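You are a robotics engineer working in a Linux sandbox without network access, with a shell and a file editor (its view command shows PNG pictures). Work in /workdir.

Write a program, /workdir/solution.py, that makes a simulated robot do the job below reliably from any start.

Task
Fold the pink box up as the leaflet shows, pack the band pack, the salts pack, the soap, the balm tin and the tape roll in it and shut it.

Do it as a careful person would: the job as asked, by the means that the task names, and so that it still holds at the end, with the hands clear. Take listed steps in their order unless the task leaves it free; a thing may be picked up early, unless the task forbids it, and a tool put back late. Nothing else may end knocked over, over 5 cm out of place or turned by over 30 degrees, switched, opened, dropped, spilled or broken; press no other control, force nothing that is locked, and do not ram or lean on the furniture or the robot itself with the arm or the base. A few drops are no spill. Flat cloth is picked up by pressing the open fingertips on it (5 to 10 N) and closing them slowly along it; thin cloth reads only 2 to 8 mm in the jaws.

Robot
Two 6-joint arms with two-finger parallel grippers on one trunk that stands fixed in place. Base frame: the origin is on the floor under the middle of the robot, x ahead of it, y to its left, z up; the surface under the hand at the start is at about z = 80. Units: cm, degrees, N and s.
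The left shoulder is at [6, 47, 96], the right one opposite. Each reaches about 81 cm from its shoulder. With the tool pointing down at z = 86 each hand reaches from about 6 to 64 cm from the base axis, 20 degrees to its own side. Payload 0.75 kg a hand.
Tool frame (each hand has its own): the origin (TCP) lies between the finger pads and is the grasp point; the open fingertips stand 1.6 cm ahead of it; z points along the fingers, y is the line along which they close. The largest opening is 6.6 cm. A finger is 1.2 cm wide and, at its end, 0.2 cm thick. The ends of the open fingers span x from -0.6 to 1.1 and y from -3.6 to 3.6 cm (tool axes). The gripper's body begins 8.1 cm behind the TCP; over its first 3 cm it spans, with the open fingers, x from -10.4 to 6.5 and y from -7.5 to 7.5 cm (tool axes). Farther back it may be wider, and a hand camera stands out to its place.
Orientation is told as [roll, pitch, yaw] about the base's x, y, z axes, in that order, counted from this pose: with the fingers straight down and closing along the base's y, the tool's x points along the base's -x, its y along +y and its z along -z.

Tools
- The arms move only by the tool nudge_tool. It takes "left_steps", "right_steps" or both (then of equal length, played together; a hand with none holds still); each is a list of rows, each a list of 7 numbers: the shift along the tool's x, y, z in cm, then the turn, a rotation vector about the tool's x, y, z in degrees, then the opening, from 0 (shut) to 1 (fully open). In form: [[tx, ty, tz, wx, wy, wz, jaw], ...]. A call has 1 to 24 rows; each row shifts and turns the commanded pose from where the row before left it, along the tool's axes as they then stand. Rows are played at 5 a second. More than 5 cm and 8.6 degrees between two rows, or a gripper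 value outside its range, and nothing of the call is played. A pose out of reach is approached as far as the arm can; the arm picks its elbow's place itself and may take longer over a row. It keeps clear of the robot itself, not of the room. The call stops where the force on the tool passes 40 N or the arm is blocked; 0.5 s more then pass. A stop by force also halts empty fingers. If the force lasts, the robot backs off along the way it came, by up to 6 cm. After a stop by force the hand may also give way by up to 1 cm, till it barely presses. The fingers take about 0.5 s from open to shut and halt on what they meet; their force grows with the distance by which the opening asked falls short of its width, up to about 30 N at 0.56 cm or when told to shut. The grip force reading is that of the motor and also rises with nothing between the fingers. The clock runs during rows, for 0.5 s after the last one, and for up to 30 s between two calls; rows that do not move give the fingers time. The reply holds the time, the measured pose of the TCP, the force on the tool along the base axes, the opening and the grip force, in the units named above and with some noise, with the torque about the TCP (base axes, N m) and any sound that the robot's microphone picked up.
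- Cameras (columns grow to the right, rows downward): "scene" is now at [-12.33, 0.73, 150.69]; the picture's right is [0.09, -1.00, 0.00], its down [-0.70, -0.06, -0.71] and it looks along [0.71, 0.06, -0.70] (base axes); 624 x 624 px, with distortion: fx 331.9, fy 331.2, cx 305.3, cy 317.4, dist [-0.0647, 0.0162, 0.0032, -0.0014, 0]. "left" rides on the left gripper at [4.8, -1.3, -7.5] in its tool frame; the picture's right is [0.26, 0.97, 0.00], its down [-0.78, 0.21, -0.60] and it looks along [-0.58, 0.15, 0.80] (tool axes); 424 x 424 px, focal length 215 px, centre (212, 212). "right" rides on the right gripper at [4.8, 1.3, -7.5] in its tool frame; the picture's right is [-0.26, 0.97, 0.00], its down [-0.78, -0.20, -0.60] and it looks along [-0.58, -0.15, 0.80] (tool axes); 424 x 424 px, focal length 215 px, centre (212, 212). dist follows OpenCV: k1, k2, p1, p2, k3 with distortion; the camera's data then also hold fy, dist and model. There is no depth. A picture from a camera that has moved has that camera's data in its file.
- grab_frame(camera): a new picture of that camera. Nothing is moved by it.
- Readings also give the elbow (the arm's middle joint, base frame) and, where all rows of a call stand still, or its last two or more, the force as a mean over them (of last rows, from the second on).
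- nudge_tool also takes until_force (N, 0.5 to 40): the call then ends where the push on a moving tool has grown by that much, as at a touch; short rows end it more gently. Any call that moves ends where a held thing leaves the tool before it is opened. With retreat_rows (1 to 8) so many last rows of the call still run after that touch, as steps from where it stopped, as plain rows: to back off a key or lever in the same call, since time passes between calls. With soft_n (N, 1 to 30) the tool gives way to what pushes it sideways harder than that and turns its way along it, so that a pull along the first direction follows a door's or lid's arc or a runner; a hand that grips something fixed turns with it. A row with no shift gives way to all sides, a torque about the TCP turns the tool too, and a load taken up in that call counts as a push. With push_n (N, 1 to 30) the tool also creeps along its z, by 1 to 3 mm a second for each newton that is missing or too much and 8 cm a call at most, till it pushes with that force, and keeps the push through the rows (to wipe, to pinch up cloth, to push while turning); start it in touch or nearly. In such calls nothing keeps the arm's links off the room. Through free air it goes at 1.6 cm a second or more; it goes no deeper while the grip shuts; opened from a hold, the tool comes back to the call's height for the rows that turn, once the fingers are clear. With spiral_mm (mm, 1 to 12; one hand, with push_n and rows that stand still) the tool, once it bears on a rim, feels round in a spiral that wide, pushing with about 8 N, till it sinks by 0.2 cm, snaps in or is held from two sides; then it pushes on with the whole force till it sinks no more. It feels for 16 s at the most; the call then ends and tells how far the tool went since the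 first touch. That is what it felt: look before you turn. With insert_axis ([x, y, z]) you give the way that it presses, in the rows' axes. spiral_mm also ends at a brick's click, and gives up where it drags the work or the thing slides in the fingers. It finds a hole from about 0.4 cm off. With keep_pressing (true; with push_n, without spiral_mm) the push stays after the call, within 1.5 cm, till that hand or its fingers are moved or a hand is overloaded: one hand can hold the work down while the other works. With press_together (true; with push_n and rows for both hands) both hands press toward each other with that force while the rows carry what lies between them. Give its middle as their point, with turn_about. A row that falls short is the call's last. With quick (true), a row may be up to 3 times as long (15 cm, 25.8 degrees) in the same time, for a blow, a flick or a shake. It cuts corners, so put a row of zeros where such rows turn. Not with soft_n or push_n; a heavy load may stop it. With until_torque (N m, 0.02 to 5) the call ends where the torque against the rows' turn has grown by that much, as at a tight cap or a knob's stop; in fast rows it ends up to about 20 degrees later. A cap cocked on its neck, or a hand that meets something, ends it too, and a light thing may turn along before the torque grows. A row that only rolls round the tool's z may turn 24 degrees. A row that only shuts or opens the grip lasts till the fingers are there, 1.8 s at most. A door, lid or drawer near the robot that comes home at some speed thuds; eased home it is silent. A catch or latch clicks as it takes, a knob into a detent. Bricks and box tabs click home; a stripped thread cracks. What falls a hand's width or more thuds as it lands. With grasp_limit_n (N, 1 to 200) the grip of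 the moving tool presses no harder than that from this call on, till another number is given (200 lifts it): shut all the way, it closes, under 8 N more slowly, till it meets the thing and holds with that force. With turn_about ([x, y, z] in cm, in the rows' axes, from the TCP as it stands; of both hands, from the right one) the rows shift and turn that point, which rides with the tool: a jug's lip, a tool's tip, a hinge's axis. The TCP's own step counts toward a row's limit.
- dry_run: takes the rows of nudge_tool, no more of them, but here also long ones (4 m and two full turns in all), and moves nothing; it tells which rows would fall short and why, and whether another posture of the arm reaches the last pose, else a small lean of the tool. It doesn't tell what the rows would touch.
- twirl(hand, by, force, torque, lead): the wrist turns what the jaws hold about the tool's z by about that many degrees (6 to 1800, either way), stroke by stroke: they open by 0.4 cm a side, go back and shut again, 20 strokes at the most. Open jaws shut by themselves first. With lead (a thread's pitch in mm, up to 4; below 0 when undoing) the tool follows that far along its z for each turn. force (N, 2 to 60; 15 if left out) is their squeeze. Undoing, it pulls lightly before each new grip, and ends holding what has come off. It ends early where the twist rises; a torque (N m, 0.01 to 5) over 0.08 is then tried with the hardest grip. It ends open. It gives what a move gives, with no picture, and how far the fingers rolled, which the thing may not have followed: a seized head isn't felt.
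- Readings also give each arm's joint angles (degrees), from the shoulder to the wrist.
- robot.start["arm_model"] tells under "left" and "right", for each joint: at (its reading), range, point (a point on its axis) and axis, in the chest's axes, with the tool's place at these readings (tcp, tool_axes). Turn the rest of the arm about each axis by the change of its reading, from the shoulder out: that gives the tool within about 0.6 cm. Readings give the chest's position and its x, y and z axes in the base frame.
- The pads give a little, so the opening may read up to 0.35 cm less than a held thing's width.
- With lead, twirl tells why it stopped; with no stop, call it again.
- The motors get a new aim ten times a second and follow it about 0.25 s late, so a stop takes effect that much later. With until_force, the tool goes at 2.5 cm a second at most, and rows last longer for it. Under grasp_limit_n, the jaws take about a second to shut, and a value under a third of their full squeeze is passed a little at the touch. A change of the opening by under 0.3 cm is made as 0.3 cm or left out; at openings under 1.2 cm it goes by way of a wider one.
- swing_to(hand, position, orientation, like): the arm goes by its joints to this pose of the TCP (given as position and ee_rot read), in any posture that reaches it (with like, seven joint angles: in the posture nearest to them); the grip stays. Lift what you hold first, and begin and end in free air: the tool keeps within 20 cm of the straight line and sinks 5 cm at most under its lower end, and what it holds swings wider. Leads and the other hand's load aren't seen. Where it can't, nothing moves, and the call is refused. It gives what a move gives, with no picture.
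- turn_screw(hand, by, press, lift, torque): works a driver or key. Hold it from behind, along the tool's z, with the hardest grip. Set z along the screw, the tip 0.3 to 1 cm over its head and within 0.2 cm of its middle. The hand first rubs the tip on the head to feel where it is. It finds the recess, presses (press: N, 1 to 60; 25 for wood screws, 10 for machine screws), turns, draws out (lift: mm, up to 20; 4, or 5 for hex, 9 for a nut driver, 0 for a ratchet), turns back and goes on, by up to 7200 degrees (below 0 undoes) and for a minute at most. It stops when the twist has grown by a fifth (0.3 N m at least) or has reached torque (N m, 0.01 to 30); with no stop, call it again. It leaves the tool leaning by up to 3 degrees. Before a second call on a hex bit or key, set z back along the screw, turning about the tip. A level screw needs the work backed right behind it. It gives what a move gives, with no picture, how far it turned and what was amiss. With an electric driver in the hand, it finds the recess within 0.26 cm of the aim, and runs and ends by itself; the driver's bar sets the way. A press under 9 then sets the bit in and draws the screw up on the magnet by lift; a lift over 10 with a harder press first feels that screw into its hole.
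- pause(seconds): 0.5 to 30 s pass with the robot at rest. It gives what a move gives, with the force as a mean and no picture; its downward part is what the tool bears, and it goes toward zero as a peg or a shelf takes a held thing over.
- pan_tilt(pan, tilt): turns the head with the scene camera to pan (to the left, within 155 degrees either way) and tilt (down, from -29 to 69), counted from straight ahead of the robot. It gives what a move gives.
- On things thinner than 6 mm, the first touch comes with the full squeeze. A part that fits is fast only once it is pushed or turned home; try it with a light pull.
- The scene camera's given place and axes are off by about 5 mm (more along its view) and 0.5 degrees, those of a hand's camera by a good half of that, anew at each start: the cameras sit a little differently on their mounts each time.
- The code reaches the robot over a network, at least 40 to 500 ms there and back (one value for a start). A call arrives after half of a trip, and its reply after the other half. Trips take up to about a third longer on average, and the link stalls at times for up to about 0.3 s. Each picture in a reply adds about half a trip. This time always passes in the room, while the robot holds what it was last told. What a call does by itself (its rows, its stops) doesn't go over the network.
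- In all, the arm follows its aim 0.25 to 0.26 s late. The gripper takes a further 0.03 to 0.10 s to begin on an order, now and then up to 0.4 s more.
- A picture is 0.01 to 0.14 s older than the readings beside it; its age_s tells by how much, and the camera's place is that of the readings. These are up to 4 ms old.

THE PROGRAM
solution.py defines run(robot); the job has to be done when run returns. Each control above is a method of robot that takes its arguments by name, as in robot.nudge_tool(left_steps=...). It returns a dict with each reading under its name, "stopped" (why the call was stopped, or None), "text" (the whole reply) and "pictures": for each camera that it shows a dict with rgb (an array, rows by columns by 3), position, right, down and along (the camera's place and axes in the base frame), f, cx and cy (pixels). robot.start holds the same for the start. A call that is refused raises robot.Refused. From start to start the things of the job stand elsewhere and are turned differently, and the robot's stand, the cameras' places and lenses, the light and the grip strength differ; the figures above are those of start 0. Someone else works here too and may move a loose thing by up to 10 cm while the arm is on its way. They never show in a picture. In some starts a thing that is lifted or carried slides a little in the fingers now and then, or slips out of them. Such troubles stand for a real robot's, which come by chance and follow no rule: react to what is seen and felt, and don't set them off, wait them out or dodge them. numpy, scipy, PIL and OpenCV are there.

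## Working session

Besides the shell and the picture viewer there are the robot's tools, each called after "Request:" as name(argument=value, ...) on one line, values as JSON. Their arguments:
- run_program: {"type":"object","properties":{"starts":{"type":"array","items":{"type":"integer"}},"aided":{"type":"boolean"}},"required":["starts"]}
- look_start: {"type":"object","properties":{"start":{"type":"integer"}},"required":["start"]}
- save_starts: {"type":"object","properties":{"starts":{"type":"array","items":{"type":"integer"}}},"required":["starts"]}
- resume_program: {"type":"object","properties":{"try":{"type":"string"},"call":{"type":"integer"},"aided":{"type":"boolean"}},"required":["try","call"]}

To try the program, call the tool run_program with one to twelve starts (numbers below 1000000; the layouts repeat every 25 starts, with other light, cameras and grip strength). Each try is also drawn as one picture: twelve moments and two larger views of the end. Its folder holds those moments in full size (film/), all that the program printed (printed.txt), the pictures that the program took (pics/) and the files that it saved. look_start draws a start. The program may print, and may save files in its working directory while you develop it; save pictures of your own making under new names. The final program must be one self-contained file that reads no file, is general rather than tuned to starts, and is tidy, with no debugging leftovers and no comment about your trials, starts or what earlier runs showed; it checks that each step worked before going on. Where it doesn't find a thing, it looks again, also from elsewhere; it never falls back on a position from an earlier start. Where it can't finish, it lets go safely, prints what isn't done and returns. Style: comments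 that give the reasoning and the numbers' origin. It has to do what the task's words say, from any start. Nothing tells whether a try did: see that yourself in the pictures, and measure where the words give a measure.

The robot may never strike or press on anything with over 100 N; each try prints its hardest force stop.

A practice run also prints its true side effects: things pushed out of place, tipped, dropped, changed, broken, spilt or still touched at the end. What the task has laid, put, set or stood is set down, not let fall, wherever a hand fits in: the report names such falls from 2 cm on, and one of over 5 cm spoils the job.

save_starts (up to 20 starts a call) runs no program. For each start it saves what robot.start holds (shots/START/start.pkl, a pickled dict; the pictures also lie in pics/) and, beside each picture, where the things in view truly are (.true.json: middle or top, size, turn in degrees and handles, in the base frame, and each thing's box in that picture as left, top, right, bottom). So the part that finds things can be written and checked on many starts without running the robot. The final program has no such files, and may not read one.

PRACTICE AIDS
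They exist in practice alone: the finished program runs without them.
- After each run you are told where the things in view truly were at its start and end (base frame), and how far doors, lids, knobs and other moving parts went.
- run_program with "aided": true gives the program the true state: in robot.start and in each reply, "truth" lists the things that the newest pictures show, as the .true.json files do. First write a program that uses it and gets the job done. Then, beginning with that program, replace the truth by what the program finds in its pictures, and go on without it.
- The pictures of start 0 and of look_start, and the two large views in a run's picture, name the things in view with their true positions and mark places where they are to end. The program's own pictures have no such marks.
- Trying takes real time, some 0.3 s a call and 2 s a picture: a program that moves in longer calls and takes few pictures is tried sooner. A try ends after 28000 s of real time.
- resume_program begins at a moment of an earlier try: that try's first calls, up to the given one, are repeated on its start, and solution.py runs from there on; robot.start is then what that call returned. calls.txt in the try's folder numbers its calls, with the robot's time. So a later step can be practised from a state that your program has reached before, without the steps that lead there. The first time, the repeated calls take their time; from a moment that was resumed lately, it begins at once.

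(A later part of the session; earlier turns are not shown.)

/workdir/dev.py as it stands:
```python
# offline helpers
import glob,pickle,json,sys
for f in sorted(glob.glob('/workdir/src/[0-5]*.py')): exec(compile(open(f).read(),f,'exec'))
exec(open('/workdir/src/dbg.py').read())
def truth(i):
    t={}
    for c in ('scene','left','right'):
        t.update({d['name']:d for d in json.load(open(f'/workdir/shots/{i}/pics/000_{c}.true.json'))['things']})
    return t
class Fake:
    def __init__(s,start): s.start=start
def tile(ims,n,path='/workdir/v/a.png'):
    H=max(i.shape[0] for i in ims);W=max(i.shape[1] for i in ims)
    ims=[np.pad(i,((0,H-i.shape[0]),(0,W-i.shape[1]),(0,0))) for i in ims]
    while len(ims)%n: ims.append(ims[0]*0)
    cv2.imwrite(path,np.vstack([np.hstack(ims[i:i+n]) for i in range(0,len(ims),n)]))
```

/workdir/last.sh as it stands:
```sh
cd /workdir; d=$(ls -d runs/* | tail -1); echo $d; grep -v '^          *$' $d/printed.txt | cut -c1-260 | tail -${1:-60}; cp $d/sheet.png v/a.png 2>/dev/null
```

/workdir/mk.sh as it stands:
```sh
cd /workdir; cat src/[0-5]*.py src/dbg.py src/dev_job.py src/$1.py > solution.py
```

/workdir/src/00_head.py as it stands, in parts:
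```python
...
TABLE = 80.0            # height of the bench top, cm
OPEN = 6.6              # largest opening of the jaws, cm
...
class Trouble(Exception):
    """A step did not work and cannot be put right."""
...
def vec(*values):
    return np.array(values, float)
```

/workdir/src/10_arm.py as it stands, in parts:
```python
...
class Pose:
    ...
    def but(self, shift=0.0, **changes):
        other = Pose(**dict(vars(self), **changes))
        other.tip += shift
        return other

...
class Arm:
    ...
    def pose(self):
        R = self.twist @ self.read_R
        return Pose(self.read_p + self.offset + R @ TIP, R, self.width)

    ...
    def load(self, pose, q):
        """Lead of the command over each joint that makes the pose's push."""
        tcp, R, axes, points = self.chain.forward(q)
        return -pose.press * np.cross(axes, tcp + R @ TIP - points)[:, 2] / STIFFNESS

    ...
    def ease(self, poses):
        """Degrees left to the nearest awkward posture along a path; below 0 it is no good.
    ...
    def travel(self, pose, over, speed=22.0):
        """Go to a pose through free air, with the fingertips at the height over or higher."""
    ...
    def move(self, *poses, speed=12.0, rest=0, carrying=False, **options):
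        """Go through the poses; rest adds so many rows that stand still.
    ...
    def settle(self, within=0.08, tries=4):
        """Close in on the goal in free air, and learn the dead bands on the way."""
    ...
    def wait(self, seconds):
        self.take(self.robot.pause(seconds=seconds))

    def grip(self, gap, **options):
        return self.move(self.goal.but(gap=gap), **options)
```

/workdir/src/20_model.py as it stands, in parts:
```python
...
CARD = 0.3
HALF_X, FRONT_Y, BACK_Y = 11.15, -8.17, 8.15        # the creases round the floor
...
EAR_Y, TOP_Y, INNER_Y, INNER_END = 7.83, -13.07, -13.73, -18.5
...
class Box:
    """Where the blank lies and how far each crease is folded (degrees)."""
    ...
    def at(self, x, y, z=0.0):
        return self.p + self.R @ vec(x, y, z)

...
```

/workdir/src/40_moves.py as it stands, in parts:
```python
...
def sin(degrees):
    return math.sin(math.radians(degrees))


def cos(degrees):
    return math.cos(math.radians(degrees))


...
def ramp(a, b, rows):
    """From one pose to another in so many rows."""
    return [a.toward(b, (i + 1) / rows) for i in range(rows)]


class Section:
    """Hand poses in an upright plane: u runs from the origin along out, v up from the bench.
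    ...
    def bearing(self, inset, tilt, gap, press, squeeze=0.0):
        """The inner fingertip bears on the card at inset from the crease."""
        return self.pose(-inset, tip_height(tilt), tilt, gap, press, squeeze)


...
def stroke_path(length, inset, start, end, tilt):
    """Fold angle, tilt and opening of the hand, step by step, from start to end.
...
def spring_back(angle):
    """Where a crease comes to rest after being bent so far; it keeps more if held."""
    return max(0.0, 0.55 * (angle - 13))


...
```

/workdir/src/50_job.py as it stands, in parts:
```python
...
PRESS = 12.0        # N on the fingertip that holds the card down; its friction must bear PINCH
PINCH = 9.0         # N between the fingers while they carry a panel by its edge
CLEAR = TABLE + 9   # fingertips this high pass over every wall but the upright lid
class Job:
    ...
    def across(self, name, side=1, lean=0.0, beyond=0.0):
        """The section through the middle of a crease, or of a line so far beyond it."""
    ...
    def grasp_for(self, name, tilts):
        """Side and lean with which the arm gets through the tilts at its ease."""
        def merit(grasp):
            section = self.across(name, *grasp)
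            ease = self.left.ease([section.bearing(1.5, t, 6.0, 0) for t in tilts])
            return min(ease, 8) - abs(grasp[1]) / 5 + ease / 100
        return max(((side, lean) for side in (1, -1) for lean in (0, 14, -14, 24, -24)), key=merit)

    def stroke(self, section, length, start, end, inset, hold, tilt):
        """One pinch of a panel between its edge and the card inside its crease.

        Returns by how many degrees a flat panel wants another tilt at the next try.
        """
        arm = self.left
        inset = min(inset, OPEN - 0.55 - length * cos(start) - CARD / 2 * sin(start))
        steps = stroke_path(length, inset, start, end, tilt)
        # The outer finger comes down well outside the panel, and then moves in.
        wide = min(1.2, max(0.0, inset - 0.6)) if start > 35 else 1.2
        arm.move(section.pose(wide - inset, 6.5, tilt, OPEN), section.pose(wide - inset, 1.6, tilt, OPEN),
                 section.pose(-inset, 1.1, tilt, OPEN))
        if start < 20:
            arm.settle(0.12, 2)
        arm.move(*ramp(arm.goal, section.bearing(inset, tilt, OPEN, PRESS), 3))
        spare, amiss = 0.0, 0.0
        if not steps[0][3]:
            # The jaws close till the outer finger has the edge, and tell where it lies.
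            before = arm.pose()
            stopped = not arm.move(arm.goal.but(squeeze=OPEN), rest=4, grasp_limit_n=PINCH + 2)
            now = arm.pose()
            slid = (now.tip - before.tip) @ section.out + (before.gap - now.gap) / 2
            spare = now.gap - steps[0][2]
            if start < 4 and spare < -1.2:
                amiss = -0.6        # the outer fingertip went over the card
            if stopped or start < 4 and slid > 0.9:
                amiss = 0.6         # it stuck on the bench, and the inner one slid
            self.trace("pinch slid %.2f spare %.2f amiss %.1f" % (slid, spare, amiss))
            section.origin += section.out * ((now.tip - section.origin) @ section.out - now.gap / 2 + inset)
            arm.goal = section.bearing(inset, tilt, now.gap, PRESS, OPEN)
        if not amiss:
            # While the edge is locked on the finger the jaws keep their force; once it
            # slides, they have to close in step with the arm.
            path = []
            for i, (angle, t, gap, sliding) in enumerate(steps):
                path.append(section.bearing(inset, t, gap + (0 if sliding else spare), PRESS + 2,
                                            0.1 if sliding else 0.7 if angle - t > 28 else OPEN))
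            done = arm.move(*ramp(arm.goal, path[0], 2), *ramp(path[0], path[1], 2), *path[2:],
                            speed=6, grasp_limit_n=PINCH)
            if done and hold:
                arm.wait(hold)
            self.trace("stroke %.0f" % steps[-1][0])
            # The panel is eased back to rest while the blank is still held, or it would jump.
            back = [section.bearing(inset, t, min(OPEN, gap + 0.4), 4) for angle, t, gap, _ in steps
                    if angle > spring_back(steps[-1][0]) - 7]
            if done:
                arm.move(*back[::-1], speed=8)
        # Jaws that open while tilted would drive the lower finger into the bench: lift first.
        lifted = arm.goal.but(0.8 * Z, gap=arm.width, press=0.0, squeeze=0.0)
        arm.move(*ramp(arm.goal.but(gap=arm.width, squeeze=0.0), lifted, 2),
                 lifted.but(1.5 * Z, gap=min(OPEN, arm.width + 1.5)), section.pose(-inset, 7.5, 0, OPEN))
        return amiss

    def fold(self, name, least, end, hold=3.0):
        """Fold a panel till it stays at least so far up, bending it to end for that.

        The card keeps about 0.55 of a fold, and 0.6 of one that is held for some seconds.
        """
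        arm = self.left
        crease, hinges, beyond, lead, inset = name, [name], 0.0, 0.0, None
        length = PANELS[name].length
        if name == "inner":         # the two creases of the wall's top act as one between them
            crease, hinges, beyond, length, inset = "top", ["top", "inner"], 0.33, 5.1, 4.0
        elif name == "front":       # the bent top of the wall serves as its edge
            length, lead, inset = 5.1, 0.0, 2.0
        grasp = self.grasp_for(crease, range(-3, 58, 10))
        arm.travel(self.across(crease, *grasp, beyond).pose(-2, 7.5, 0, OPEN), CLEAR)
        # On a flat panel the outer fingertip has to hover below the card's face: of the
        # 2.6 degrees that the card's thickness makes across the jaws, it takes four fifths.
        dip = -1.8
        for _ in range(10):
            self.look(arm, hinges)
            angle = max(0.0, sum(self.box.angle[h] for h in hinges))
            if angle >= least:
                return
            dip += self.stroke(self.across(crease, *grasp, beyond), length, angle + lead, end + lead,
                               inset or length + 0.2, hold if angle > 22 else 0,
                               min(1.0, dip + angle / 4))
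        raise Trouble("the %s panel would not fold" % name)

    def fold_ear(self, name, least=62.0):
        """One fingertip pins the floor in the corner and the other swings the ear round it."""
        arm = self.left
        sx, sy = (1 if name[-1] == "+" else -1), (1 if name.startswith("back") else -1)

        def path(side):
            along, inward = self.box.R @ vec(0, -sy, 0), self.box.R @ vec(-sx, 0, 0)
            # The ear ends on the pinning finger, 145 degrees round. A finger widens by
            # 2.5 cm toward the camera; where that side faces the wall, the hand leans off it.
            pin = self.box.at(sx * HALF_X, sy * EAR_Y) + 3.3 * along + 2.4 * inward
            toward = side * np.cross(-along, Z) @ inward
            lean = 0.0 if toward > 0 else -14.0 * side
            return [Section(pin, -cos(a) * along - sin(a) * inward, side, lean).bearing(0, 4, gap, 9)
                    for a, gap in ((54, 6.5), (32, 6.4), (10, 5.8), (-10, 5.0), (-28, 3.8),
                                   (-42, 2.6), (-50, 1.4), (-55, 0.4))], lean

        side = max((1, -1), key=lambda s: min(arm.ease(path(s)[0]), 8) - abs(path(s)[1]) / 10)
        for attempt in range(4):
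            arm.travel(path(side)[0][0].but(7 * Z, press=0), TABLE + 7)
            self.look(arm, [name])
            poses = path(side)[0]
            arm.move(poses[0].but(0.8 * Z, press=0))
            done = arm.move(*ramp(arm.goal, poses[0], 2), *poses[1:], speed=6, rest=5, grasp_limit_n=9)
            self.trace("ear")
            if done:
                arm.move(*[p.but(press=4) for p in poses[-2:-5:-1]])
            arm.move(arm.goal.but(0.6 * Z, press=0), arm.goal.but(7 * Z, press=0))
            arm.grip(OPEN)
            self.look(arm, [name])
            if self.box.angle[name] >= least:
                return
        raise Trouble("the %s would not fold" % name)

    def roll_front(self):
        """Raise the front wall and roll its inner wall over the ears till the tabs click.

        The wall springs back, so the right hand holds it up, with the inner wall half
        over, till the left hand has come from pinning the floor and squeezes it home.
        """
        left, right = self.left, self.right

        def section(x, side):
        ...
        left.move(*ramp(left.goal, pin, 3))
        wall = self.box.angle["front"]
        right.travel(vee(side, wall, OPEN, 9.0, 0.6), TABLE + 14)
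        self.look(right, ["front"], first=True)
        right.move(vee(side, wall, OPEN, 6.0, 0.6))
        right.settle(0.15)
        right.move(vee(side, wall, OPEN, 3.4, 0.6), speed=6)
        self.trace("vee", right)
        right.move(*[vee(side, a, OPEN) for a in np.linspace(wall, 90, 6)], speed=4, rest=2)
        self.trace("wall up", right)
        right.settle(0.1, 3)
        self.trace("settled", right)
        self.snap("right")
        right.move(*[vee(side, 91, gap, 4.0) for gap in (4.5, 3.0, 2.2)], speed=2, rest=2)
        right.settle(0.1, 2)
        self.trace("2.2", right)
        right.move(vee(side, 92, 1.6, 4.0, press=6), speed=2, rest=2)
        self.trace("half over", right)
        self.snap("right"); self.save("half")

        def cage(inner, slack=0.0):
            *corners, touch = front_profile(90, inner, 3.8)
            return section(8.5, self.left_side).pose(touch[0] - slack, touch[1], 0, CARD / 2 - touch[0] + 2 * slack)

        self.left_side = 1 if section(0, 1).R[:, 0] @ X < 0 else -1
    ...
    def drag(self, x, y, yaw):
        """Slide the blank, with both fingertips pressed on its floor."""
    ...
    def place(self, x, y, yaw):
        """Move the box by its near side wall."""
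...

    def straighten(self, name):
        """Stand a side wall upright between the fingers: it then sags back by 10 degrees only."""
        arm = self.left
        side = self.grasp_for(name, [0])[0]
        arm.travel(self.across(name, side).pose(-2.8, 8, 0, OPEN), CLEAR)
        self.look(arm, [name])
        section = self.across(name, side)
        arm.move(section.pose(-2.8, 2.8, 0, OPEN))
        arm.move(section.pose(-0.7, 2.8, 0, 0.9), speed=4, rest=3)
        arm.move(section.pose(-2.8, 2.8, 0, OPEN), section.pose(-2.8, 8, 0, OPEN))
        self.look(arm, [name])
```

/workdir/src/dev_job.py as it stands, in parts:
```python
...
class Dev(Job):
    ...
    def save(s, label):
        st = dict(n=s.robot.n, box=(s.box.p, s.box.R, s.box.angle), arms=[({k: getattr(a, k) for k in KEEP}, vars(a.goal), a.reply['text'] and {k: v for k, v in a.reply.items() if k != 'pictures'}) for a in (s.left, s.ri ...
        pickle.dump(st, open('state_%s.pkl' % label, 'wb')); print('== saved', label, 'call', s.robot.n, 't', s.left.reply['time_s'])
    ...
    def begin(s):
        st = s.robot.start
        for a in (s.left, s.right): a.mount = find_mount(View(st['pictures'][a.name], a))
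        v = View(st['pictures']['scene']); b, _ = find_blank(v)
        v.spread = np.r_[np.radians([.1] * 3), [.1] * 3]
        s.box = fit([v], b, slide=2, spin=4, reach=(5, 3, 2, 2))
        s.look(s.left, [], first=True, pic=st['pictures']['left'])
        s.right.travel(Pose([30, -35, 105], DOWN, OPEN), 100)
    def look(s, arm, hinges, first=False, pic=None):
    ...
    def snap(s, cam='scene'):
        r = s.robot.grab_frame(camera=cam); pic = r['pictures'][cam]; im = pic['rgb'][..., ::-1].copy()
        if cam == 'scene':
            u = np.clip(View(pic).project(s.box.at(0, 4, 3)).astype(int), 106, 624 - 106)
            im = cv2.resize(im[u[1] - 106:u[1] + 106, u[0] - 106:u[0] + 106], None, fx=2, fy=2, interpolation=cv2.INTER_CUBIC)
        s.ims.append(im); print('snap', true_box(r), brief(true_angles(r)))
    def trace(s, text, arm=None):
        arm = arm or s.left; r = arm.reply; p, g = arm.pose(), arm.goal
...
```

Request:
resume_program(try="028_start16", call=248, aided=true)

```text
start 16: the program ran to its end; ended at 514 s after 41 calls; force stops 1, the hardest at 40 N; side effects: none; picture: runs/031_start16/film.png
truly, at the start (base frame, cm): pink box middle [49.6, 24.3, 80.1], turned -3.0 degrees; band pack middle [48.5, -4.4, 81.5], turned -87.0 degrees; pink box inside top [49.6, 24.5, 80.3], turned -3.0 degrees; salts pack middle [41.1, -4.2, 81.6], turned -94.0 degrees; soap middle [33.8, -4.3, 81.3], turned -88.0 degrees; balm tin middle [45.0, -14.2, 81.3], turned -90.0 degrees; tape roll middle [36.5, -14.2, 81.6], turned -90.0 degrees; dark goods tray middle [41.0, -9.0, 80.5], turned -90.0 degrees; add key middle [58.1, -10.5, 85.9], slid to -0.0 (shut 0.0, open 0.2); start key middle [58.1, -14.5, 85.9],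 slid to -0.0 (shut 0.0, open 0.2); pink box left front ear middle [35.4, 14.3, 80.1], turned to -0.0 degrees (shut 90.0, open 0.0); pink box left side middle [36.0, 25.0, 80.1], turned to 0.0 degrees (shut 90.0, open 0.0); clear key middle [58.1, -18.5, 85.9], slid to -0.0 (shut 0.0, open 0.2); hold timer middle [57.5, -14.5, 82.9], turned -90.0 degrees; pink box left back ear middle [36.6, 35.6, 80.1], turned to 0.0 degrees (shut 90.0, open 0.0); strap ring middle [54.7, -24.5, 80.2], turned 0.0 degrees
truly, at the end (base frame, cm): pink box middle [40.4, 22.2, 80.2], turned -1.0 degrees; band pack middle [48.5, -4.4, 81.5], turned -87.0 degrees; pink box inside top [40.4, 22.4, 80.3], turned -1.0 degrees; salts pack middle [41.1, -4.2, 81.6], turned -94.0 degrees; soap middle [33.8, -4.3, 81.3], turned -88.0 degrees; balm tin middle [45.0, -14.2, 81.3], turned -90.0 degrees; tape roll middle [36.5, -14.2, 81.6], turned -90.0 degrees; pink box inner wall middle [40.2, 12.5, 86.1], turned to 86.3 degrees (shut 90.0, open 0.0); pink box right side middle [52.0, 22.0, 82.6], turned to 77.5 degrees (shut 90.0, open 0.0); pink box wall top middle [40.2, 10.8, 84.3], turned to 2.2 degrees (shut 90.0, open 0.0); pink box front wall middle [40.2, 12.5, 82.1], turned to 52.4 degrees (shut 90.0, open 0.0); pink box right back ear middle [49.6, 30.7, 83.1], turned to 71.7 degrees (shut 90.0, open 0.0); pink box left front ear middle [31.3, 13.9, 83.2], turned to 78.1 degrees (shut 90.0, open 0.0); pink box back wall middle [40.6, 32.8, 80.2], turned to 0.0 degrees (shut 90.0, open 0.0); pink box left side middle [28.7, 22.4, 82.6], turned to 77.5 degrees (shut 90.0, open 0.0); middle bench drawer middle [50.0, 25.0, 66.8], slid to 0.0 (shut 0.0, open 36.0)
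truly, parts that move: add key slides from 0 (shut) to 2 (open) mm: -0 at the start, -0 to -0 on the way, -0 at the end; start key slides from 0 (shut) to 2 (open) mm: -0 at the start, -0 to -0 on the way, -0 at the end; pink box left front ear turns from 90 (shut) to 0 (open) degrees: -0 at the start, -0.4 to 144 on the way, 78.1 at the end; pink box left side turns from 90 (shut) to 0 (open) degrees: 0 at the start, 0 to 134.3 on the way, 77.5 at the end; clear key slides from 0 (shut) to 2 (open) mm: -0 at the start, -0 to -0 on the way, -0 at the end; pink box left back ear turns from 90 (shut) to 0 (open) degrees: 0 at the start, -1.1 to 125.9 on the way, 66.6 at the end; pink box front wall turns from 90 (shut) to 0 (open) degrees: -0 at the start, -0.4 to 95.4 on the way, 52.4 at the end; pink box wall top turns from 90 (shut) to 0 (open) degrees: -0 at the start, -4.2 to 8.9 on the way, 2.2 at the end
```

```bash
cd /workdir; sh last.sh 40
```

```text
runs/031_start16
1 [-114.72021111957258, -114.74325898062074]
look 250 q0.70 55 tw [-1.4  0.9  3.9] box [39.8 22.1] 0.1 ([39.8, 22.0], 0.0) front=48
look 254 q0.86 133 tw [-2.4 -1.   1.5] box [40.5 22.1] -0.5 ([39.9, 21.9], 0.0) front=48
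   vee err [ 0.3  0.3 -0.4] w6.6/6.6 gf 0.2 F [ -6 -12   3] [39.9, 21.9] 
   wall up err [ 0.2 -0.1 -0.8] w6.6/6.6 gf 0.0 F [-12 -23   4] [39.9, 21.9] frontE-=96 top=-1 front=90 side-=74 frontE+=100
   settled err [0.4 0.3 0.6] w6.6/6.6 gf 0.3 F [-1 -7 -7] [39.8, 22.1] frontE-=112 front=95 side-=74 frontE+=110
snap ([39.8, 22.1, 80.1], 0.0, 0) frontE-=113 backE+=72 inner=72 side+=73 front=95 side-=74 frontE+=111
   2.2 err [0.2 0.4 0.8] w2.3/2.2 gf 3.8 F [ 2 -5 14] [39.8, 22.1] frontE-=106 inner=71 front=94 side-=72 frontE+=105
   half over err [0.2 0.6 1. ] w2.2/1.6 gf 17.2 F [ 9 11 26] [39.8, 22.1] frontE-=106 top=-1 front=94 side-=73 frontE+=106
snap ([39.8, 22.1, 80.1], -1.0, 0) frontE-=106 backE+=72 inner=75 front=94 side+=73 side-=73 frontE+=106
== saved half call 270 t 466.2
   unpinned err [-0.2 -0.   0. ] w2.9/3.0 gf 0.0 F [ 1  0 -6] [39.8, 22.1] frontE-=108 top=-1 inner=77 front=94 side-=74 frontE+=107
snap ([39.8, 22.1, 80.1], -1.0, 0) frontE-=108 frontE+=108 top=-2 inner=83 front=94 side+=75 side-=75 backE+=72 backE-=67
   straddled err [-0.2  0.4 -0.6] w6.1/6.1 gf 0.0 F [ 1 -1  3] [39.8, 22.1] frontE+=108 frontE-=109 side+=76 top=-2 inner=84 front=94
   240 err [0.  0.3 0.6] w4.4/2.8 gf 26.3 F [-17  15  14] [40.1, 22.0] frontE+=104 frontE-=104 side+=76 top=-4 inner=90 front=91
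   270 err [0.4 0.  1.2] w4.1/1.0 gf 25.0 F [-9  8 13] [40.4, 21.9] frontE+=89 side+=79 inner=97 front=78 frontE-=89
   squeezed err [ 0.4 -0.2  1.1] w4.1/1.0 gf 24.8 F [-7  6 11] [40.4, 21.9] frontE+=86 side+=80 inner=99 frontE-=87 front=76 side-=80
look 288 q0.82 40 tw [-1.9  0.8  3.5] box [40.3 22.1] -1.0 ([40.4, 22.2], -1.0) front=52 top=2 inner=86
snap ([40.4, 22.2, 80.2], -1.0, 0) inner=86 side+=78 top=2 front=52 backE+=72 frontE-=78 side-=78
== saved roll call 289 t 508.8
```

View /workdir/v/a.png

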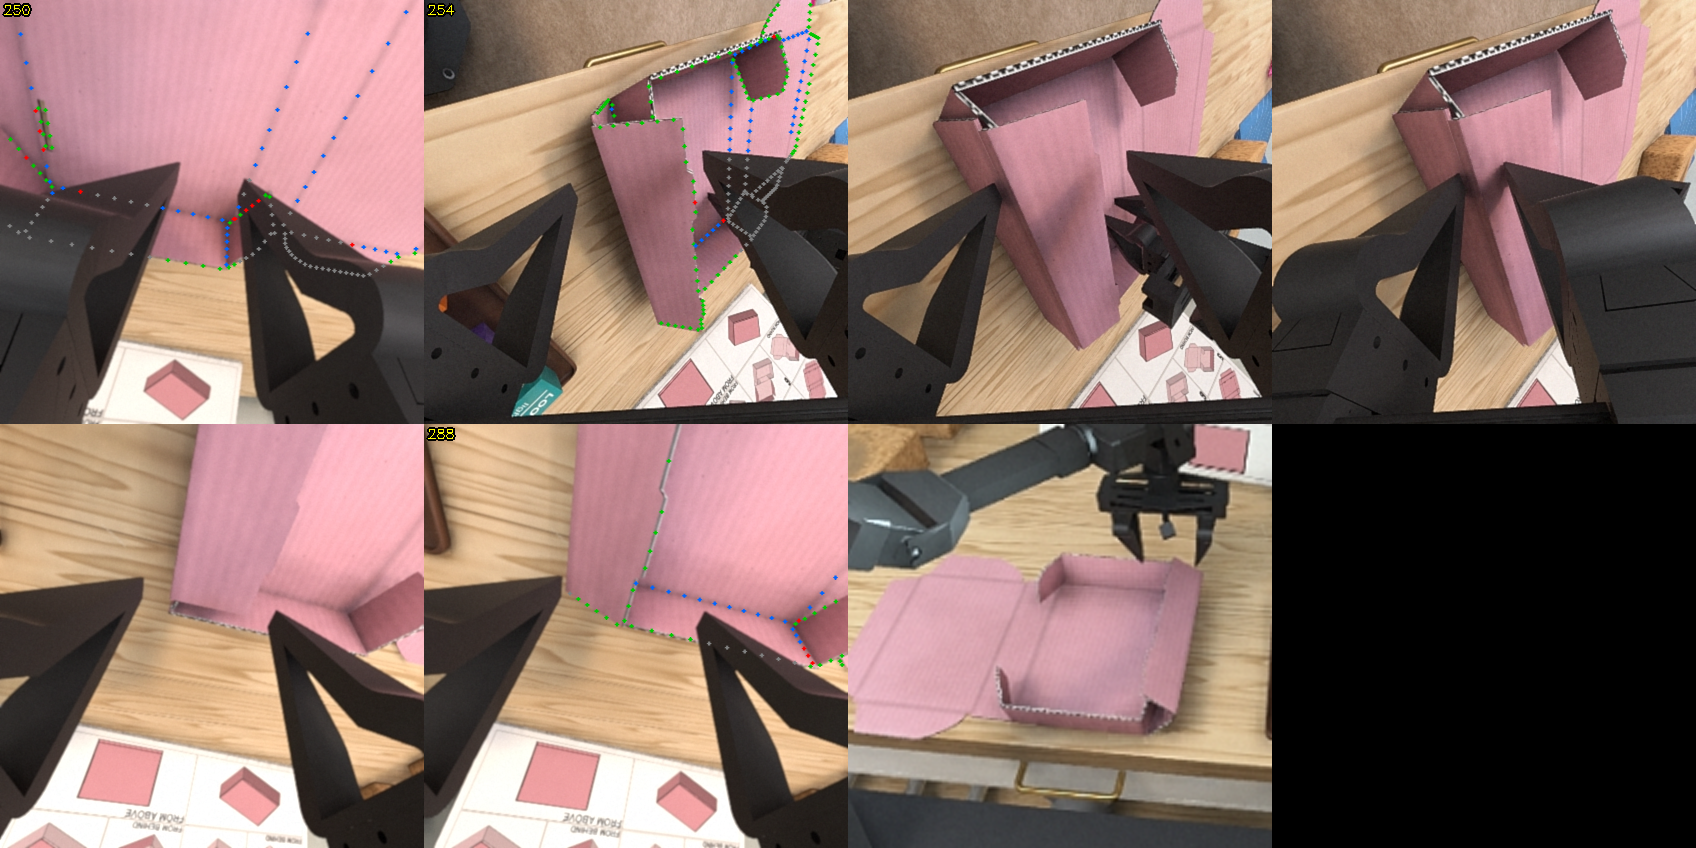

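```bash
cd /workdir; grep -l -E "E[-+]=-[12][0-9]" runs/0[12]*/printed.txt; grep -h -E "E[-+]=-[1-9][0-9]|ear[-+]=-[1-9][0-9]" runs/0[12]*/printed.txt | cut -c1-200 | head -30
```

```text
runs/021_start16/printed.txt
runs/023_start16/printed.txt
runs/025_start16/printed.txt
runs/028_start16/printed.txt
runs/028_start3/printed.txt
   stroke 150 err [-0.1  0.  -0.2] w2.4/2.3 gf 5.8 F [-16   5  19] [46.5, 24.5] side-=148 backE-=-32 frontE-=-32
   stroke 138 err [ 0.1  0.2 -0.1] w1.8/1.8 gf 4.3 F [-15   6  21] [46.6, 24.2] side-=140 backE-=-10 frontE-=-10
   stroke 138 err [-0.4 -0.4  0.3] w2.2/2.2 gf 4.4 F [ 3 -1 16] [42.2, 27.9] side+=140 frontE+=-12
   stroke 150 err [ 0.3 -0.1 -0.2] w2.4/2.5 gf 2.4 F [-4  2 19] [45.9, 24.3] side-=151 backE-=-45 frontE-=-45
   stroke 150 err [-0.4 -0.7  0.2] w2.3/2.5 gf 0.8 F [ 1 -3 24] [39.2, 24.9] side+=155 frontE+=-59 backE+=-59
look 118 q0.82 100 tw [-2.2  1.   3.4] box [39.4 24.9] 1.2 ([39.3, 24.8], 1.0) front ear+=-32
   ear err [0.1 0.1 0. ] w0.6/0.4 gf 24.0 F [-9  6 22] [41.0, 27.2] frontE+=143 side+=76 backE+=-19
look 126 q0.72 51 tw [-2.3  0.3  4. ] box [41.1 27.2] -15.0 ([41.1, 27.3], -15.0) back ear+=-23
look 145 q0.84 94 tw [-1.5  0.6  4.7] box [43.9 24. ] -1.0 ([43.9, 24.0], -1.0) front ear-=-23
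look 160 q0.85 105 tw [-1.7  1.   4.9] box [41.9 30.1] 23.9 ([41.9, 30.0], 24.0) back ear-=-23
   stroke 138 err [0. 0. 0.] w2.7/2.7 gf 2.4 F [0 0 3] [31.9, 28.3] side+=140 backE+=-12 frontE+=-12
   stroke 138 err [ 0.3  0.1 -0.1] w2.8/3.0 gf 0.1 F [-21   4  29] [50.6, 35.0] side-=142 backE-=-18 frontE-=-18
```

```bash
cd /workdir; grep -v '^          *$' runs/025_start16/printed.txt | cut -c1-210 | sed -n '1,70p' | grep -v pinch
```

```text
look 8 q0.97 107 tw [-1.9  1.   4.4] box [44.5 26.4] -5.2 ([44.4, 26.3], -5.0) side-=0
   stroke 63 err [ 0.4  0.  -1.2] w1.8/4.7 gf 0.1 F [-10   4   4] [44.2, 26.1] 
look 16 q0.96 105 tw [-1.9  1.1  4.4] box [44.6 26. ] -5.0 ([44.5, 26.0], -5.0) side-=0
   stroke 63 err [ 0.5  0.1 -1.3] w1.6/4.8 gf 0.0 F [-8  5  2] [44.3, 25.8] 
look 25 q0.98 109 tw [-2.   1.   4.6] box [44.5 25.8] -5.0 ([44.5, 25.8], -5.0) side-=0
   stroke 63 err [ 0.5  0.  -1.2] w2.0/5.0 gf 0.0 F [-8  4  4] [44.4, 25.6] 
look 32 q0.97 108 tw [-2.   1.   4.4] box [44.7 25.5] -5.0 ([44.7, 25.5], -5.0) side-=0
   stroke 63 err [ 0.5  0.2 -1.3] w1.6/5.1 gf 0.0 F [-8  4  3] [44.5, 25.3] side-=2
look 41 q0.94 104 tw [-2.   1.   4.9] box [44.9 25.4] -4.1 ([44.9, 25.3], -4.0) side-=2
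   stroke 65 err [ 0.6  0.1 -0.9] w3.0/5.0 gf 0.1 F [-5  4  9] [45.1, 25.0] side-=18
look 48 q0.88 98 tw [-2.1  0.9  4.9] box [45.2 24.9] -4.0 ([45.2, 24.9], -4.0) side-=18
   stroke 81 err [ 0.2  0.1 -0.1] w4.8/4.8 gf 4.9 F [-14   8  25] [45.4, 24.8] side-=80
look 55 q0.88 94 tw [-1.9  1.3  4.6] box [45.2 24.8] -3.9 ([45.2, 24.9], -4.0) side-=38
   stroke 143 err [ 0.1  0.1 -0.1] w1.1/1.1 gf 5.4 F [-8  2 24] [45.3, 24.7] side-=137 backE-=-4 frontE-=-4
look 63 q0.96 88 tw [-2.   1.1  4.5] box [45.3 24.6] -4.0 ([45.3, 24.6], -4.0) side-=81
   stroke 150 err [ 0.3 -0.1 -0.2] w2.4/2.5 gf 2.4 F [-4  2 19] [45.9, 24.3] side-=151 backE-=-45 frontE-=-45
look 70 q0.95 95 tw [-2.   1.2  4.5] box [45.6 24.5] -4.0 ([45.6, 24.5], -4.0) side-=90
== saved side- call 70 t 136.9
look 73 q0.86 91 tw [-1.7  0.5  4.6] box [45.6 24.4] -4.0 ([45.6, 24.5], -4.0) side-=90
look 81 q0.83 79 tw [-1.5  0.7  4.8] box [40.2 24.1] -0.0 ([40.1, 24.1], 0.0) side-=87
look 83 q0.92 78 tw [-2.2  0.5  4.1] box [40. 24.] 0.0 ([40.1, 24.1], 0.0) side+=0
   stroke 63 err [-1.4 -0.6 -1.8] w0.0/5.2 gf 0.1 F [-2 -3 15] [40.4, 24.5] side+=5
look 92 q0.92 72 tw [-2.5  0.4  4.2] box [39.9 24.5] -0.1 ([40.0, 24.6], 0.0) side+=5
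   stroke 68 err [-0.3 -0.8  0.1] w5.1/5.4 gf 6.8 F [ 7 -2 21] [39.4, 24.7] side+=68
look 101 q0.83 65 tw [-2.4  0.9  3.6] box [39.4 24.8] 0.1 ([39.4, 24.8], 0.0) side+=32
   stroke 144 err [-0.2 -0.7  0.4] w1.4/0.9 gf 5.8 F [ 2 -1 25] [39.2, 24.8] side+=139 frontE+=-9 backE+=-9
look 109 q0.77 46 tw [-2.3  0.5  3.5] box [39.3 24.8] 1.1 ([39.3, 24.8], 1.0) side+=82
   stroke 150 err [-0.4 -0.7  0.2] w2.3/2.5 gf 0.8 F [ 1 -3 24] [39.2, 24.9] side+=155 frontE+=-59 backE+=-59
look 116 q0.82 67 tw [-2.3  0.8  3.7] box [39.3 24.8] 1.0 ([39.3, 24.8], 1.0) side+=92
== saved sides call 116 t 234.8
look 118 q0.82 100 tw [-2.2  1.   3.4] box [39.4 24.9] 1.2 ([39.3, 24.8], 1.0) front ear+=-32
   ear err [0.1 0.1 0. ] w0.6/0.4 gf 24.0 F [-9  6 22] [41.0, 27.2] frontE+=143 side+=76 backE+=-19
look 124 q0.77 77 tw [-2.   0.9  4.1] box [41.2 27.2] -15.1 ([41.1, 27.3], -15.0) front ear+=75
look 126 q0.72 51 tw [-2.3  0.3  4. ] box [41.1 27.2] -15.0 ([41.1, 27.3], -15.0) back ear+=-23
   ear err [-0.3 -0.6 -0.1] w0.5/0.4 gf 0.1 F [-6  1 21] [41.3, 27.1] backE+=141
look 132 q0.89 81 tw [-2.3  0.3  4. ] box [41.4 26.2] -17.0 ([41.4, 26.2], -17.0) back ear+=76
look 135 q0.81 74 tw [-2.   0.1  5. ] box [41.5 26.2] -17.2 ([41.4, 26.2], -17.0) side-=87
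look 143 q0.87 81 tw [-1.7  0.7  5.1] box [43.9 24. ] -1.0 ([43.9, 24.0], -1.0) side-=90
look 145 q0.84 94 tw [-1.5  0.6  4.7] box [43.9 24. ] -1.0 ([43.9, 24.0], -1.0) front ear-=-23
   STOP 147 stopped in row 9 (left hand): the force on the tool passed its limit at 43 N (the readings are from after the 
   ear err [0. 0. 0.] w6.3/0.4 gf 1.5 F [-2  1  1] [44.1, 24.1] frontE-=20 side-=100 front=-2
look 150 q0.64 108 tw [-1.2  1.   4.6] box [41.9 29.7] 24.8 ([42.1, 29.6], 25.0) front ear-=38
look 152 q0.65 81 tw [-0.8  0.9  4.5] box [42.  29.6] 25.0 ([42.1, 29.6], 25.0) front ear-=38
   ear err [-0.3  0.2 -0. ] w0.4/0.4 gf 6.1 F [ 6 -4 13] [41.7, 30.1] frontE-=136 side-=86
look 158 q0.74 137 tw [-1.5  1.3  4.8] box [41.8 30. ] 23.9 ([41.9, 30.0], 24.0) front ear-=72
look 160 q0.85 105 tw [-1.7  1.   4.9] box [41.9 30.1] 23.9 ([41.9, 30.0], 24.0) back ear-=-23
   STOP 162 stopped in row 5 (left hand): the force on the tool passed its limit at 40 N (the readings are from after the 
   ear err [0. 0. 0.] w6.5/0.4 gf 0.1 F [3 1 7] [42.1, 30.0] backE-=-7 side-=89
look 166 q0.81 140 tw [-1.2  0.5  4.2] box [42.3 27.5] 20.1 ([42.1, 27.6], 20.0) back ear-=29
look 168 q0.95 127 tw [-1.5  1.   4.2] box [42.  27.6] 20.0 ([42.1, 27.6], 20.0) back ear-=29
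   STOP 170 stopped in row 7 (left hand): the force on the tool passed its limit at 40 N (the readings are from after the 
   ear err [0. 0. 0.] w6.5/0.4 gf 0.1 F [4 0 8] [42.5, 27.5] 
   STOP 171 stopped in row 16 (left hand): the force on the tool passed its limit at 44 N (the readings are from after the
look 173 q0.63 68 tw [-1.   0.4  4.4] box [42.5 25. ] 18.0 ([42.4, 25.1], 18.0) back ear-=29
look 175 q0.96 131 tw [-1.5  1.1  4.2] box [42.3 25.1] 18.0 ([42.4, 25.1], 18.0) back ear-=29
   STOP 177 stopped in row 24 (left hand): the force on the tool passed its limit at 40 N (the readings are from after the
   ear err [0. 0. 0.] w0.5/0.4 gf 7.7 F [-4  1  3] [42.7, 25.0] backE-=133 side-=85
look 180 q0.75 140 tw [-1.4  0.7  4.1] box [42.7 24.1] 14.0 ([42.6, 24.1], 14.0) back ear-=68
snap ([42.6, 24.1, 80.2], 14.0, 0) backE-=68 side-=83 frontE-=72 backE+=75 side+=75
== saved ears call 181 t 355.4
```

```bash
cd /workdir; cat > /tmp/t.py <<'E'
exec(open('/workdir/dev.py').read())
st=pickle.load(open('/workdir/shots/16/start.pkl','rb'))
J=Job(Fake(st)); arm=J.left
print(np.degrees(arm.chain.range).round())
for cx,cy in ((39.5,22),(39.5,30),(39.5,37),(42,22),(44.5,22),(44.5,37)):
  J.box=Box(cx,cy,0); print(cx,cy)
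  for name in ('front ear+','back ear+','front ear-','back ear-'):
    sx, sy = (1 if name[-1] == "+" else -1), (1 if name.startswith("back") else -1)
    along, inward = J.box.R @ vec(0, -sy, 0), J.box.R @ vec(-sx, 0, 0)
    pin = J.box.at(sx * HALF_X, sy * EAR_Y) + 3.3 * along + 2.0 * inward
    out=[]
    for lead in (0,1):
      side=int(np.sign(np.cross(-along, Z) @ inward))*(1 if lead else -1)
      for back in ((0,8) if not lead else (0,15,25)):
        # lean sign so that the top goes to the trailing side
        s=Section(pin,-along,side,10); sg=1 if (-s.R[:,2])@inward<0 else -1
        P=[Section(pin, -cos(a) * along - sin(a) * inward, side, sg*back).bearing(0, 3, gap, 9) for a, gap in ((60, 6.5), (32, 6.4), (10, 5.8), (-10, 5.0), (-28, 3.8),(-42, 2.6), (-55, 0.4))]
        out.append('%s%d:%4.0f'%('L' if lead else 'T',back,arm.ease(P)))
    print('  ',name.ljust(11),*out)
E
python3 /tmp/t.py
```

```text
[[-175.  175.]
 [-104.   70.]
 [   2.  178.]
 [-175.  175.]
 [-105.  126.]
 [-175.  175.]]
39.5 22
   front ear+  T0: -95 T8: -94 L0:  18 L15:   7 L25: -93
   back ear+   T0: -97 T8: -96 L0:  28 L15:  18 L25:   9
   front ear-  T0:  30 T8:  24 L0: -98 L15:-103 L25:-112
   back ear-   T0:  28 T8:  17 L0: -91 L15: -91 L25:-111
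39.5 30
   front ear+  T0: -92 T8: -92 L0:  26 L15:  17 L25:   8
   back ear+   T0: -94 T8: -94 L0:  32 L15:  24 L25:  16
   front ear-  T0:  25 T8:  18 L0: -95 L15: -98 L25:-109
   back ear-   T0:  23 T8:  14 L0: -91 L15: -91 L25:-118
39.5 37
   front ear+  T0: -95 T8: -95 L0:  30 L15:  23 L25:  15
   back ear+   T0: -91 T8: -91 L0:  34 L15:  26 L25:  19
   front ear-  T0:  22 T8:  16 L0: -92 L15: -91 L25:-123
   back ear-   T0:  21 T8:  13 L0: -91 L15:-102 L25: -11
42 22
   front ear+  T0: -95 T8: -95 L0:  13 L15:  -3 L25: -91
   back ear+   T0: -97 T8: -96 L0:  24 L15:  13 L25:   1
   front ear-  T0:  32 T8:  25 L0: -97 L15:-101 L25:-109
   back ear-   T0:  29 T8:  19 L0: -92 L15: -93 L25: -95
44.5 22
   front ear+  T0: -90 T8: -90 L0:   6 L15: -95 L25: -93
   back ear+   T0: -96 T8: -96 L0:  19 L15:   6 L25:-100
   front ear-  T0:  34 T8:  27 L0: -97 L15: -99 L25:-106
   back ear-   T0:  31 T8:  20 L0: -93 L15: -95 L25: -99
44.5 37
   front ear+  T0: -96 T8: -95 L0:  22 L15:  13 L25:   0
   back ear+   T0: -90 T8: -90 L0:  26 L15:  17 L25:   7
   front ear-  T0:  25 T8:  19 L0: -97 L15:-102 L25:-115
   back ear-   T0:  24 T8:  16 L0: -91 L15: -91 L25:-118
```

```bash
cd /workdir; python3 - <<'E'
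s=open('src/50_job.py').read()
a=s.index("    def stroke(self"); b=s.index("    def fold(self")
s=s[:a]+'''    def stroke(self, section, length, start, end, inset, hold, tilt):
        """One pinch of a panel between its edge and the card inside its crease.

        Returns by how many degrees a flat panel wants another tilt at the next try.
        """
        arm = self.left
        flat = start < 9
        # A flat panel's edge is held by the last millimetre or two of the fingertip, and
        # a hard pinch would squeeze it out.
        press, pinch = (PRESS + 3, 6.0) if flat else (PRESS, PINCH)
        inset = min(inset, OPEN - 0.55 - length * cos(start) - CARD / 2 * sin(start))
        steps = stroke_path(length, inset, start, end, tilt)
        # The outer finger comes down well outside the panel, and then moves in.
        wide = min(1.2, max(0.0, inset - 0.6)) if start > 35 else 1.2
        arm.move(section.pose(wide - inset, 6.5, tilt, OPEN), section.pose(wide - inset, 1.6, tilt, OPEN),
                 section.pose(-inset, 1.1, tilt, OPEN))
        if start < 20:
            arm.settle(0.12, 2)
        arm.move(*ramp(arm.goal, section.bearing(inset, tilt, OPEN, press), 3))
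        spare, amiss = 0.0, 0.0
        if not steps[0][3]:
            # The jaws close till the outer finger has the edge, and tell where it lies.
            before = arm.pose()
            stopped = not arm.move(arm.goal.but(squeeze=OPEN), rest=4, grasp_limit_n=pinch + 2 * (not flat))
            now = arm.pose()
            slid = (now.tip - before.tip) @ section.out + (before.gap - now.gap) / 2
            spare = now.gap - steps[0][2]
            if start < 4 and spare < -1.2:
                amiss = -0.5        # the outer fingertip went over the card
            if stopped or start < 4 and slid > 0.9:
                amiss = 0.5         # it stuck on the bench, and the inner one slid
            self.trace("pinch tilt %.1f slid %.2f spare %.2f amiss %.1f" % (tilt, slid, spare, amiss))
            section.origin += section.out * ((now.tip - section.origin) @ section.out - now.gap / 2 + inset)
            arm.goal = section.bearing(inset, tilt, now.gap, press, OPEN)
        if not amiss:
            # While the edge is locked on the finger the jaws keep their force; once it
            # slides, they have to close in step with the arm.
            path = [section.bearing(inset, t, gap + (0 if sliding else spare), press + 2.5,
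                                    0.1 if sliding else 0.7 if angle - t > 28 else OPEN)
                    for angle, t, gap, sliding in steps]
            done = True
            if flat:
                slow = [pose for a, b in zip(path[:4], path[1:]) for pose in ramp(a, b, 4)]
                done = arm.move(*ramp(arm.goal, path[0], 2), *slow, grasp_limit_n=pinch)
                done = done and arm.width > steps[4][2] + spare - 0.6
                self.trace("lifted %d" % done)
                path = path[4:]
            if done:
                done = arm.move(*ramp(arm.goal, path[0], 2), *ramp(path[0], path[1], 2), *path[2:],
                                speed=6, grasp_limit_n=pinch)
                if done and hold:
                    arm.wait(hold)
                self.trace("stroke %.0f" % steps[-1][0])
            # The panel is eased back to rest while the blank is still held, or it would jump.
            back = [section.bearing(inset, t, min(OPEN, gap + 0.4), 4) for angle, t, gap, _ in steps
                    if angle > spring_back(steps[-1][0]) - 7]
            if done:
                arm.move(*back[::-1], speed=8)
        # Jaws that open while tilted would drive the lower finger into the bench: lift first.
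        lifted = arm.goal.but(0.8 * Z, gap=arm.width, press=0.0, squeeze=0.0)
        arm.move(*ramp(arm.goal.but(gap=arm.width, squeeze=0.0), lifted, 2),
                 lifted.but(1.5 * Z, gap=min(OPEN, arm.width + 1.5)), section.pose(-inset, 7.5, 0, OPEN))
        return amiss

'''+s[b:]
s=s.replace("for _ in range(10):\n            self.look(arm, hinges)","for _ in range(16):\n            self.look(arm, hinges)").replace("dip = -1.8","dip = -2.0")
a=s.index("    def fold_ear(self"); b=s.index("    def roll_front(self")
s=s[:a]+'''    def fold_ear(self, name, least=62.0):
        """One fingertip pins the floor in the corner and the other swings the ear round it."""
        arm = self.left
        sx, sy = (1 if name[-1] == "+" else -1), (1 if name.startswith("back") else -1)

        def path():
            along, inward = self.box.R @ vec(0, -sy, 0), self.box.R @ vec(-sx, 0, 0)
            # The pinning finger also backs the side wall: were that to lean in, the ear
            # would dig into the floor. The finger widens by 2.3 cm toward the camera,
            # which faces the robot, so at the far wall it stands closer and leans.
            side = -sx * sy * sx
            side = 1 if np.cross(-along, Z) @ (self.box.R @ X) < 0 else -1
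            pin = self.box.at(sx * HALF_X, sy * EAR_Y) + 3.4 * along + (1.2 if sx > 0 else 1.7) * inward
            lean = 7.0 * sy if sx > 0 else 0.0
            return [Section(pin, -cos(a) * along - sin(a) * inward, side, lean).bearing(0, 3, gap, 9)
                    for a, gap in ((55, 6.5), (32, 6.5), (10, 6.5), (-10, 6.1), (-28, 5.3),
                                   (-44, 4.2), (-56, 3.0), (-62, 1.7), (-64, 0.4))]

        for attempt in range(4):
            arm.travel(path()[0].but(7 * Z, press=0), TABLE + 7)
            self.look(arm, [name])
            poses = path()
            arm.move(poses[0].but(6 * Z, press=0), poses[0].but(0.8 * Z, press=0))
            done = arm.move(*ramp(arm.goal, poses[0], 2), *poses[1:], speed=6, rest=10, grasp_limit_n=9)
            self.trace("ear")
            if done:
                arm.move(*[p.but(press=4) for p in poses[-2:-5:-1]])
            arm.move(arm.goal.but(0.6 * Z, press=0), arm.goal.but(7 * Z, press=0))
            arm.grip(OPEN)
            self.look(arm, [name, "side" + name[-1]])
            if self.box.angle[name] >= least:
                return
        raise Trouble("the %s would not fold" % name)

'''+s[b:]
s=s.replace("            side = -sx * sy * sx\n","")
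a=s.index("    def straighten(self")
s=s[:a]+'''    def straighten(self, name):
        """Push a side wall upright, with the floor pinned: its crease's friction keeps it there."""
        arm = self.left
        side = self.grasp_for(name, [3])[0]
        arm.travel(self.across(name, side).pose(-2.8, 8, 0, OPEN), CLEAR)
        self.look(arm, [name])
        section = self.across(name, side)
        arm.move(section.pose(-2.8, 1.1, 4, OPEN))
        arm.move(*ramp(arm.goal, section.bearing(2.8, 4, OPEN, 9), 2), section.bearing(2.8, 4, 2.6, 9), speed=3,
                 rest=5, grasp_limit_n=6)
        self.trace("straight")
        arm.move(section.bearing(2.8, 4, 5.0, 4), section.pose(-2.8, 1.1, 4, OPEN), section.pose(-2.8, 8, 0, OPEN))
        self.look(arm, [name])
'''
open('src/50_job.py','w').write(s)
E
cat > /tmp/t.py <<'E'
exec(open('/workdir/dev.py').read())
for sy in (1,-1):
    along=vec(0,-sy,0); side = 1 if np.cross(-along, Z) @ X < 0 else -1
    s=Section(vec(0,0,0),-along,side,7.0*sy); print(sy,'tool x',s.R[:,0].round(2),'top leans',(-s.R[:,2]).round(2))
E
python3 /tmp/t.py
cat > src/x7.py <<'E'
def script(J):
    J.begin()
    cx, cy0 = J.box.p[:2]
    near, cy = np.clip(cx, 39.5, 44.5), max(cy0 + 1.5, 22)
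    if J.left.ease([J.across('side-', *J.grasp_for('side-', range(-3, 58, 10))).bearing(1.5, t, 6, 0) for t in range(-3, 58, 10)]) < 0:
        J.drag(near, cy, J.box.yaw)
    J.fold('side-', 88, 150, 10); J.save('side-')
    J.place(39.5, cy, 0)
    J.fold('side+', 88, 150, 10); J.save('sides')
    for e in ('front ear+', 'back ear+'): J.fold_ear(e)
    J.place(near, cy, 0)
    for e in ('front ear-', 'back ear-'): J.fold_ear(e)
    J.snap(); J.save('ears')
    J.place(39.5, cy, 0)
    J.fold('inner', 70, 160); J.snap(); J.save('inner')
    J.fold('front', 38, 88); J.snap(); J.save('front')
    J.straighten('side+')
    J.place(39.5, max(22, cy0 - 9.5), 0); J.snap(); J.save('placed')
    J.roll_front(); J.snap(); J.save('roll')
E
sh mk.sh x7
```

```text
1 tool x [-0.99  0.    0.12] top leans [ 0.12 -0.    0.99]
-1 tool x [-0.99  0.    0.12] top leans [ 0.12 -0.    0.99]
```

```bash
cd /workdir; sed -i 's/np.linspace(wall, 90, 6)/np.linspace(wall, 88, 6)/; s/vee(side, 91, gap, 4.0)/vee(side, 88, gap, 4.0)/; s/vee(side, 92, 1.6, 4.0, press=6)/vee(side, 88, 1.8, 4.0, press=4)/' src/50_job.py; sh mk.sh x7
```

```text
(no output)
```

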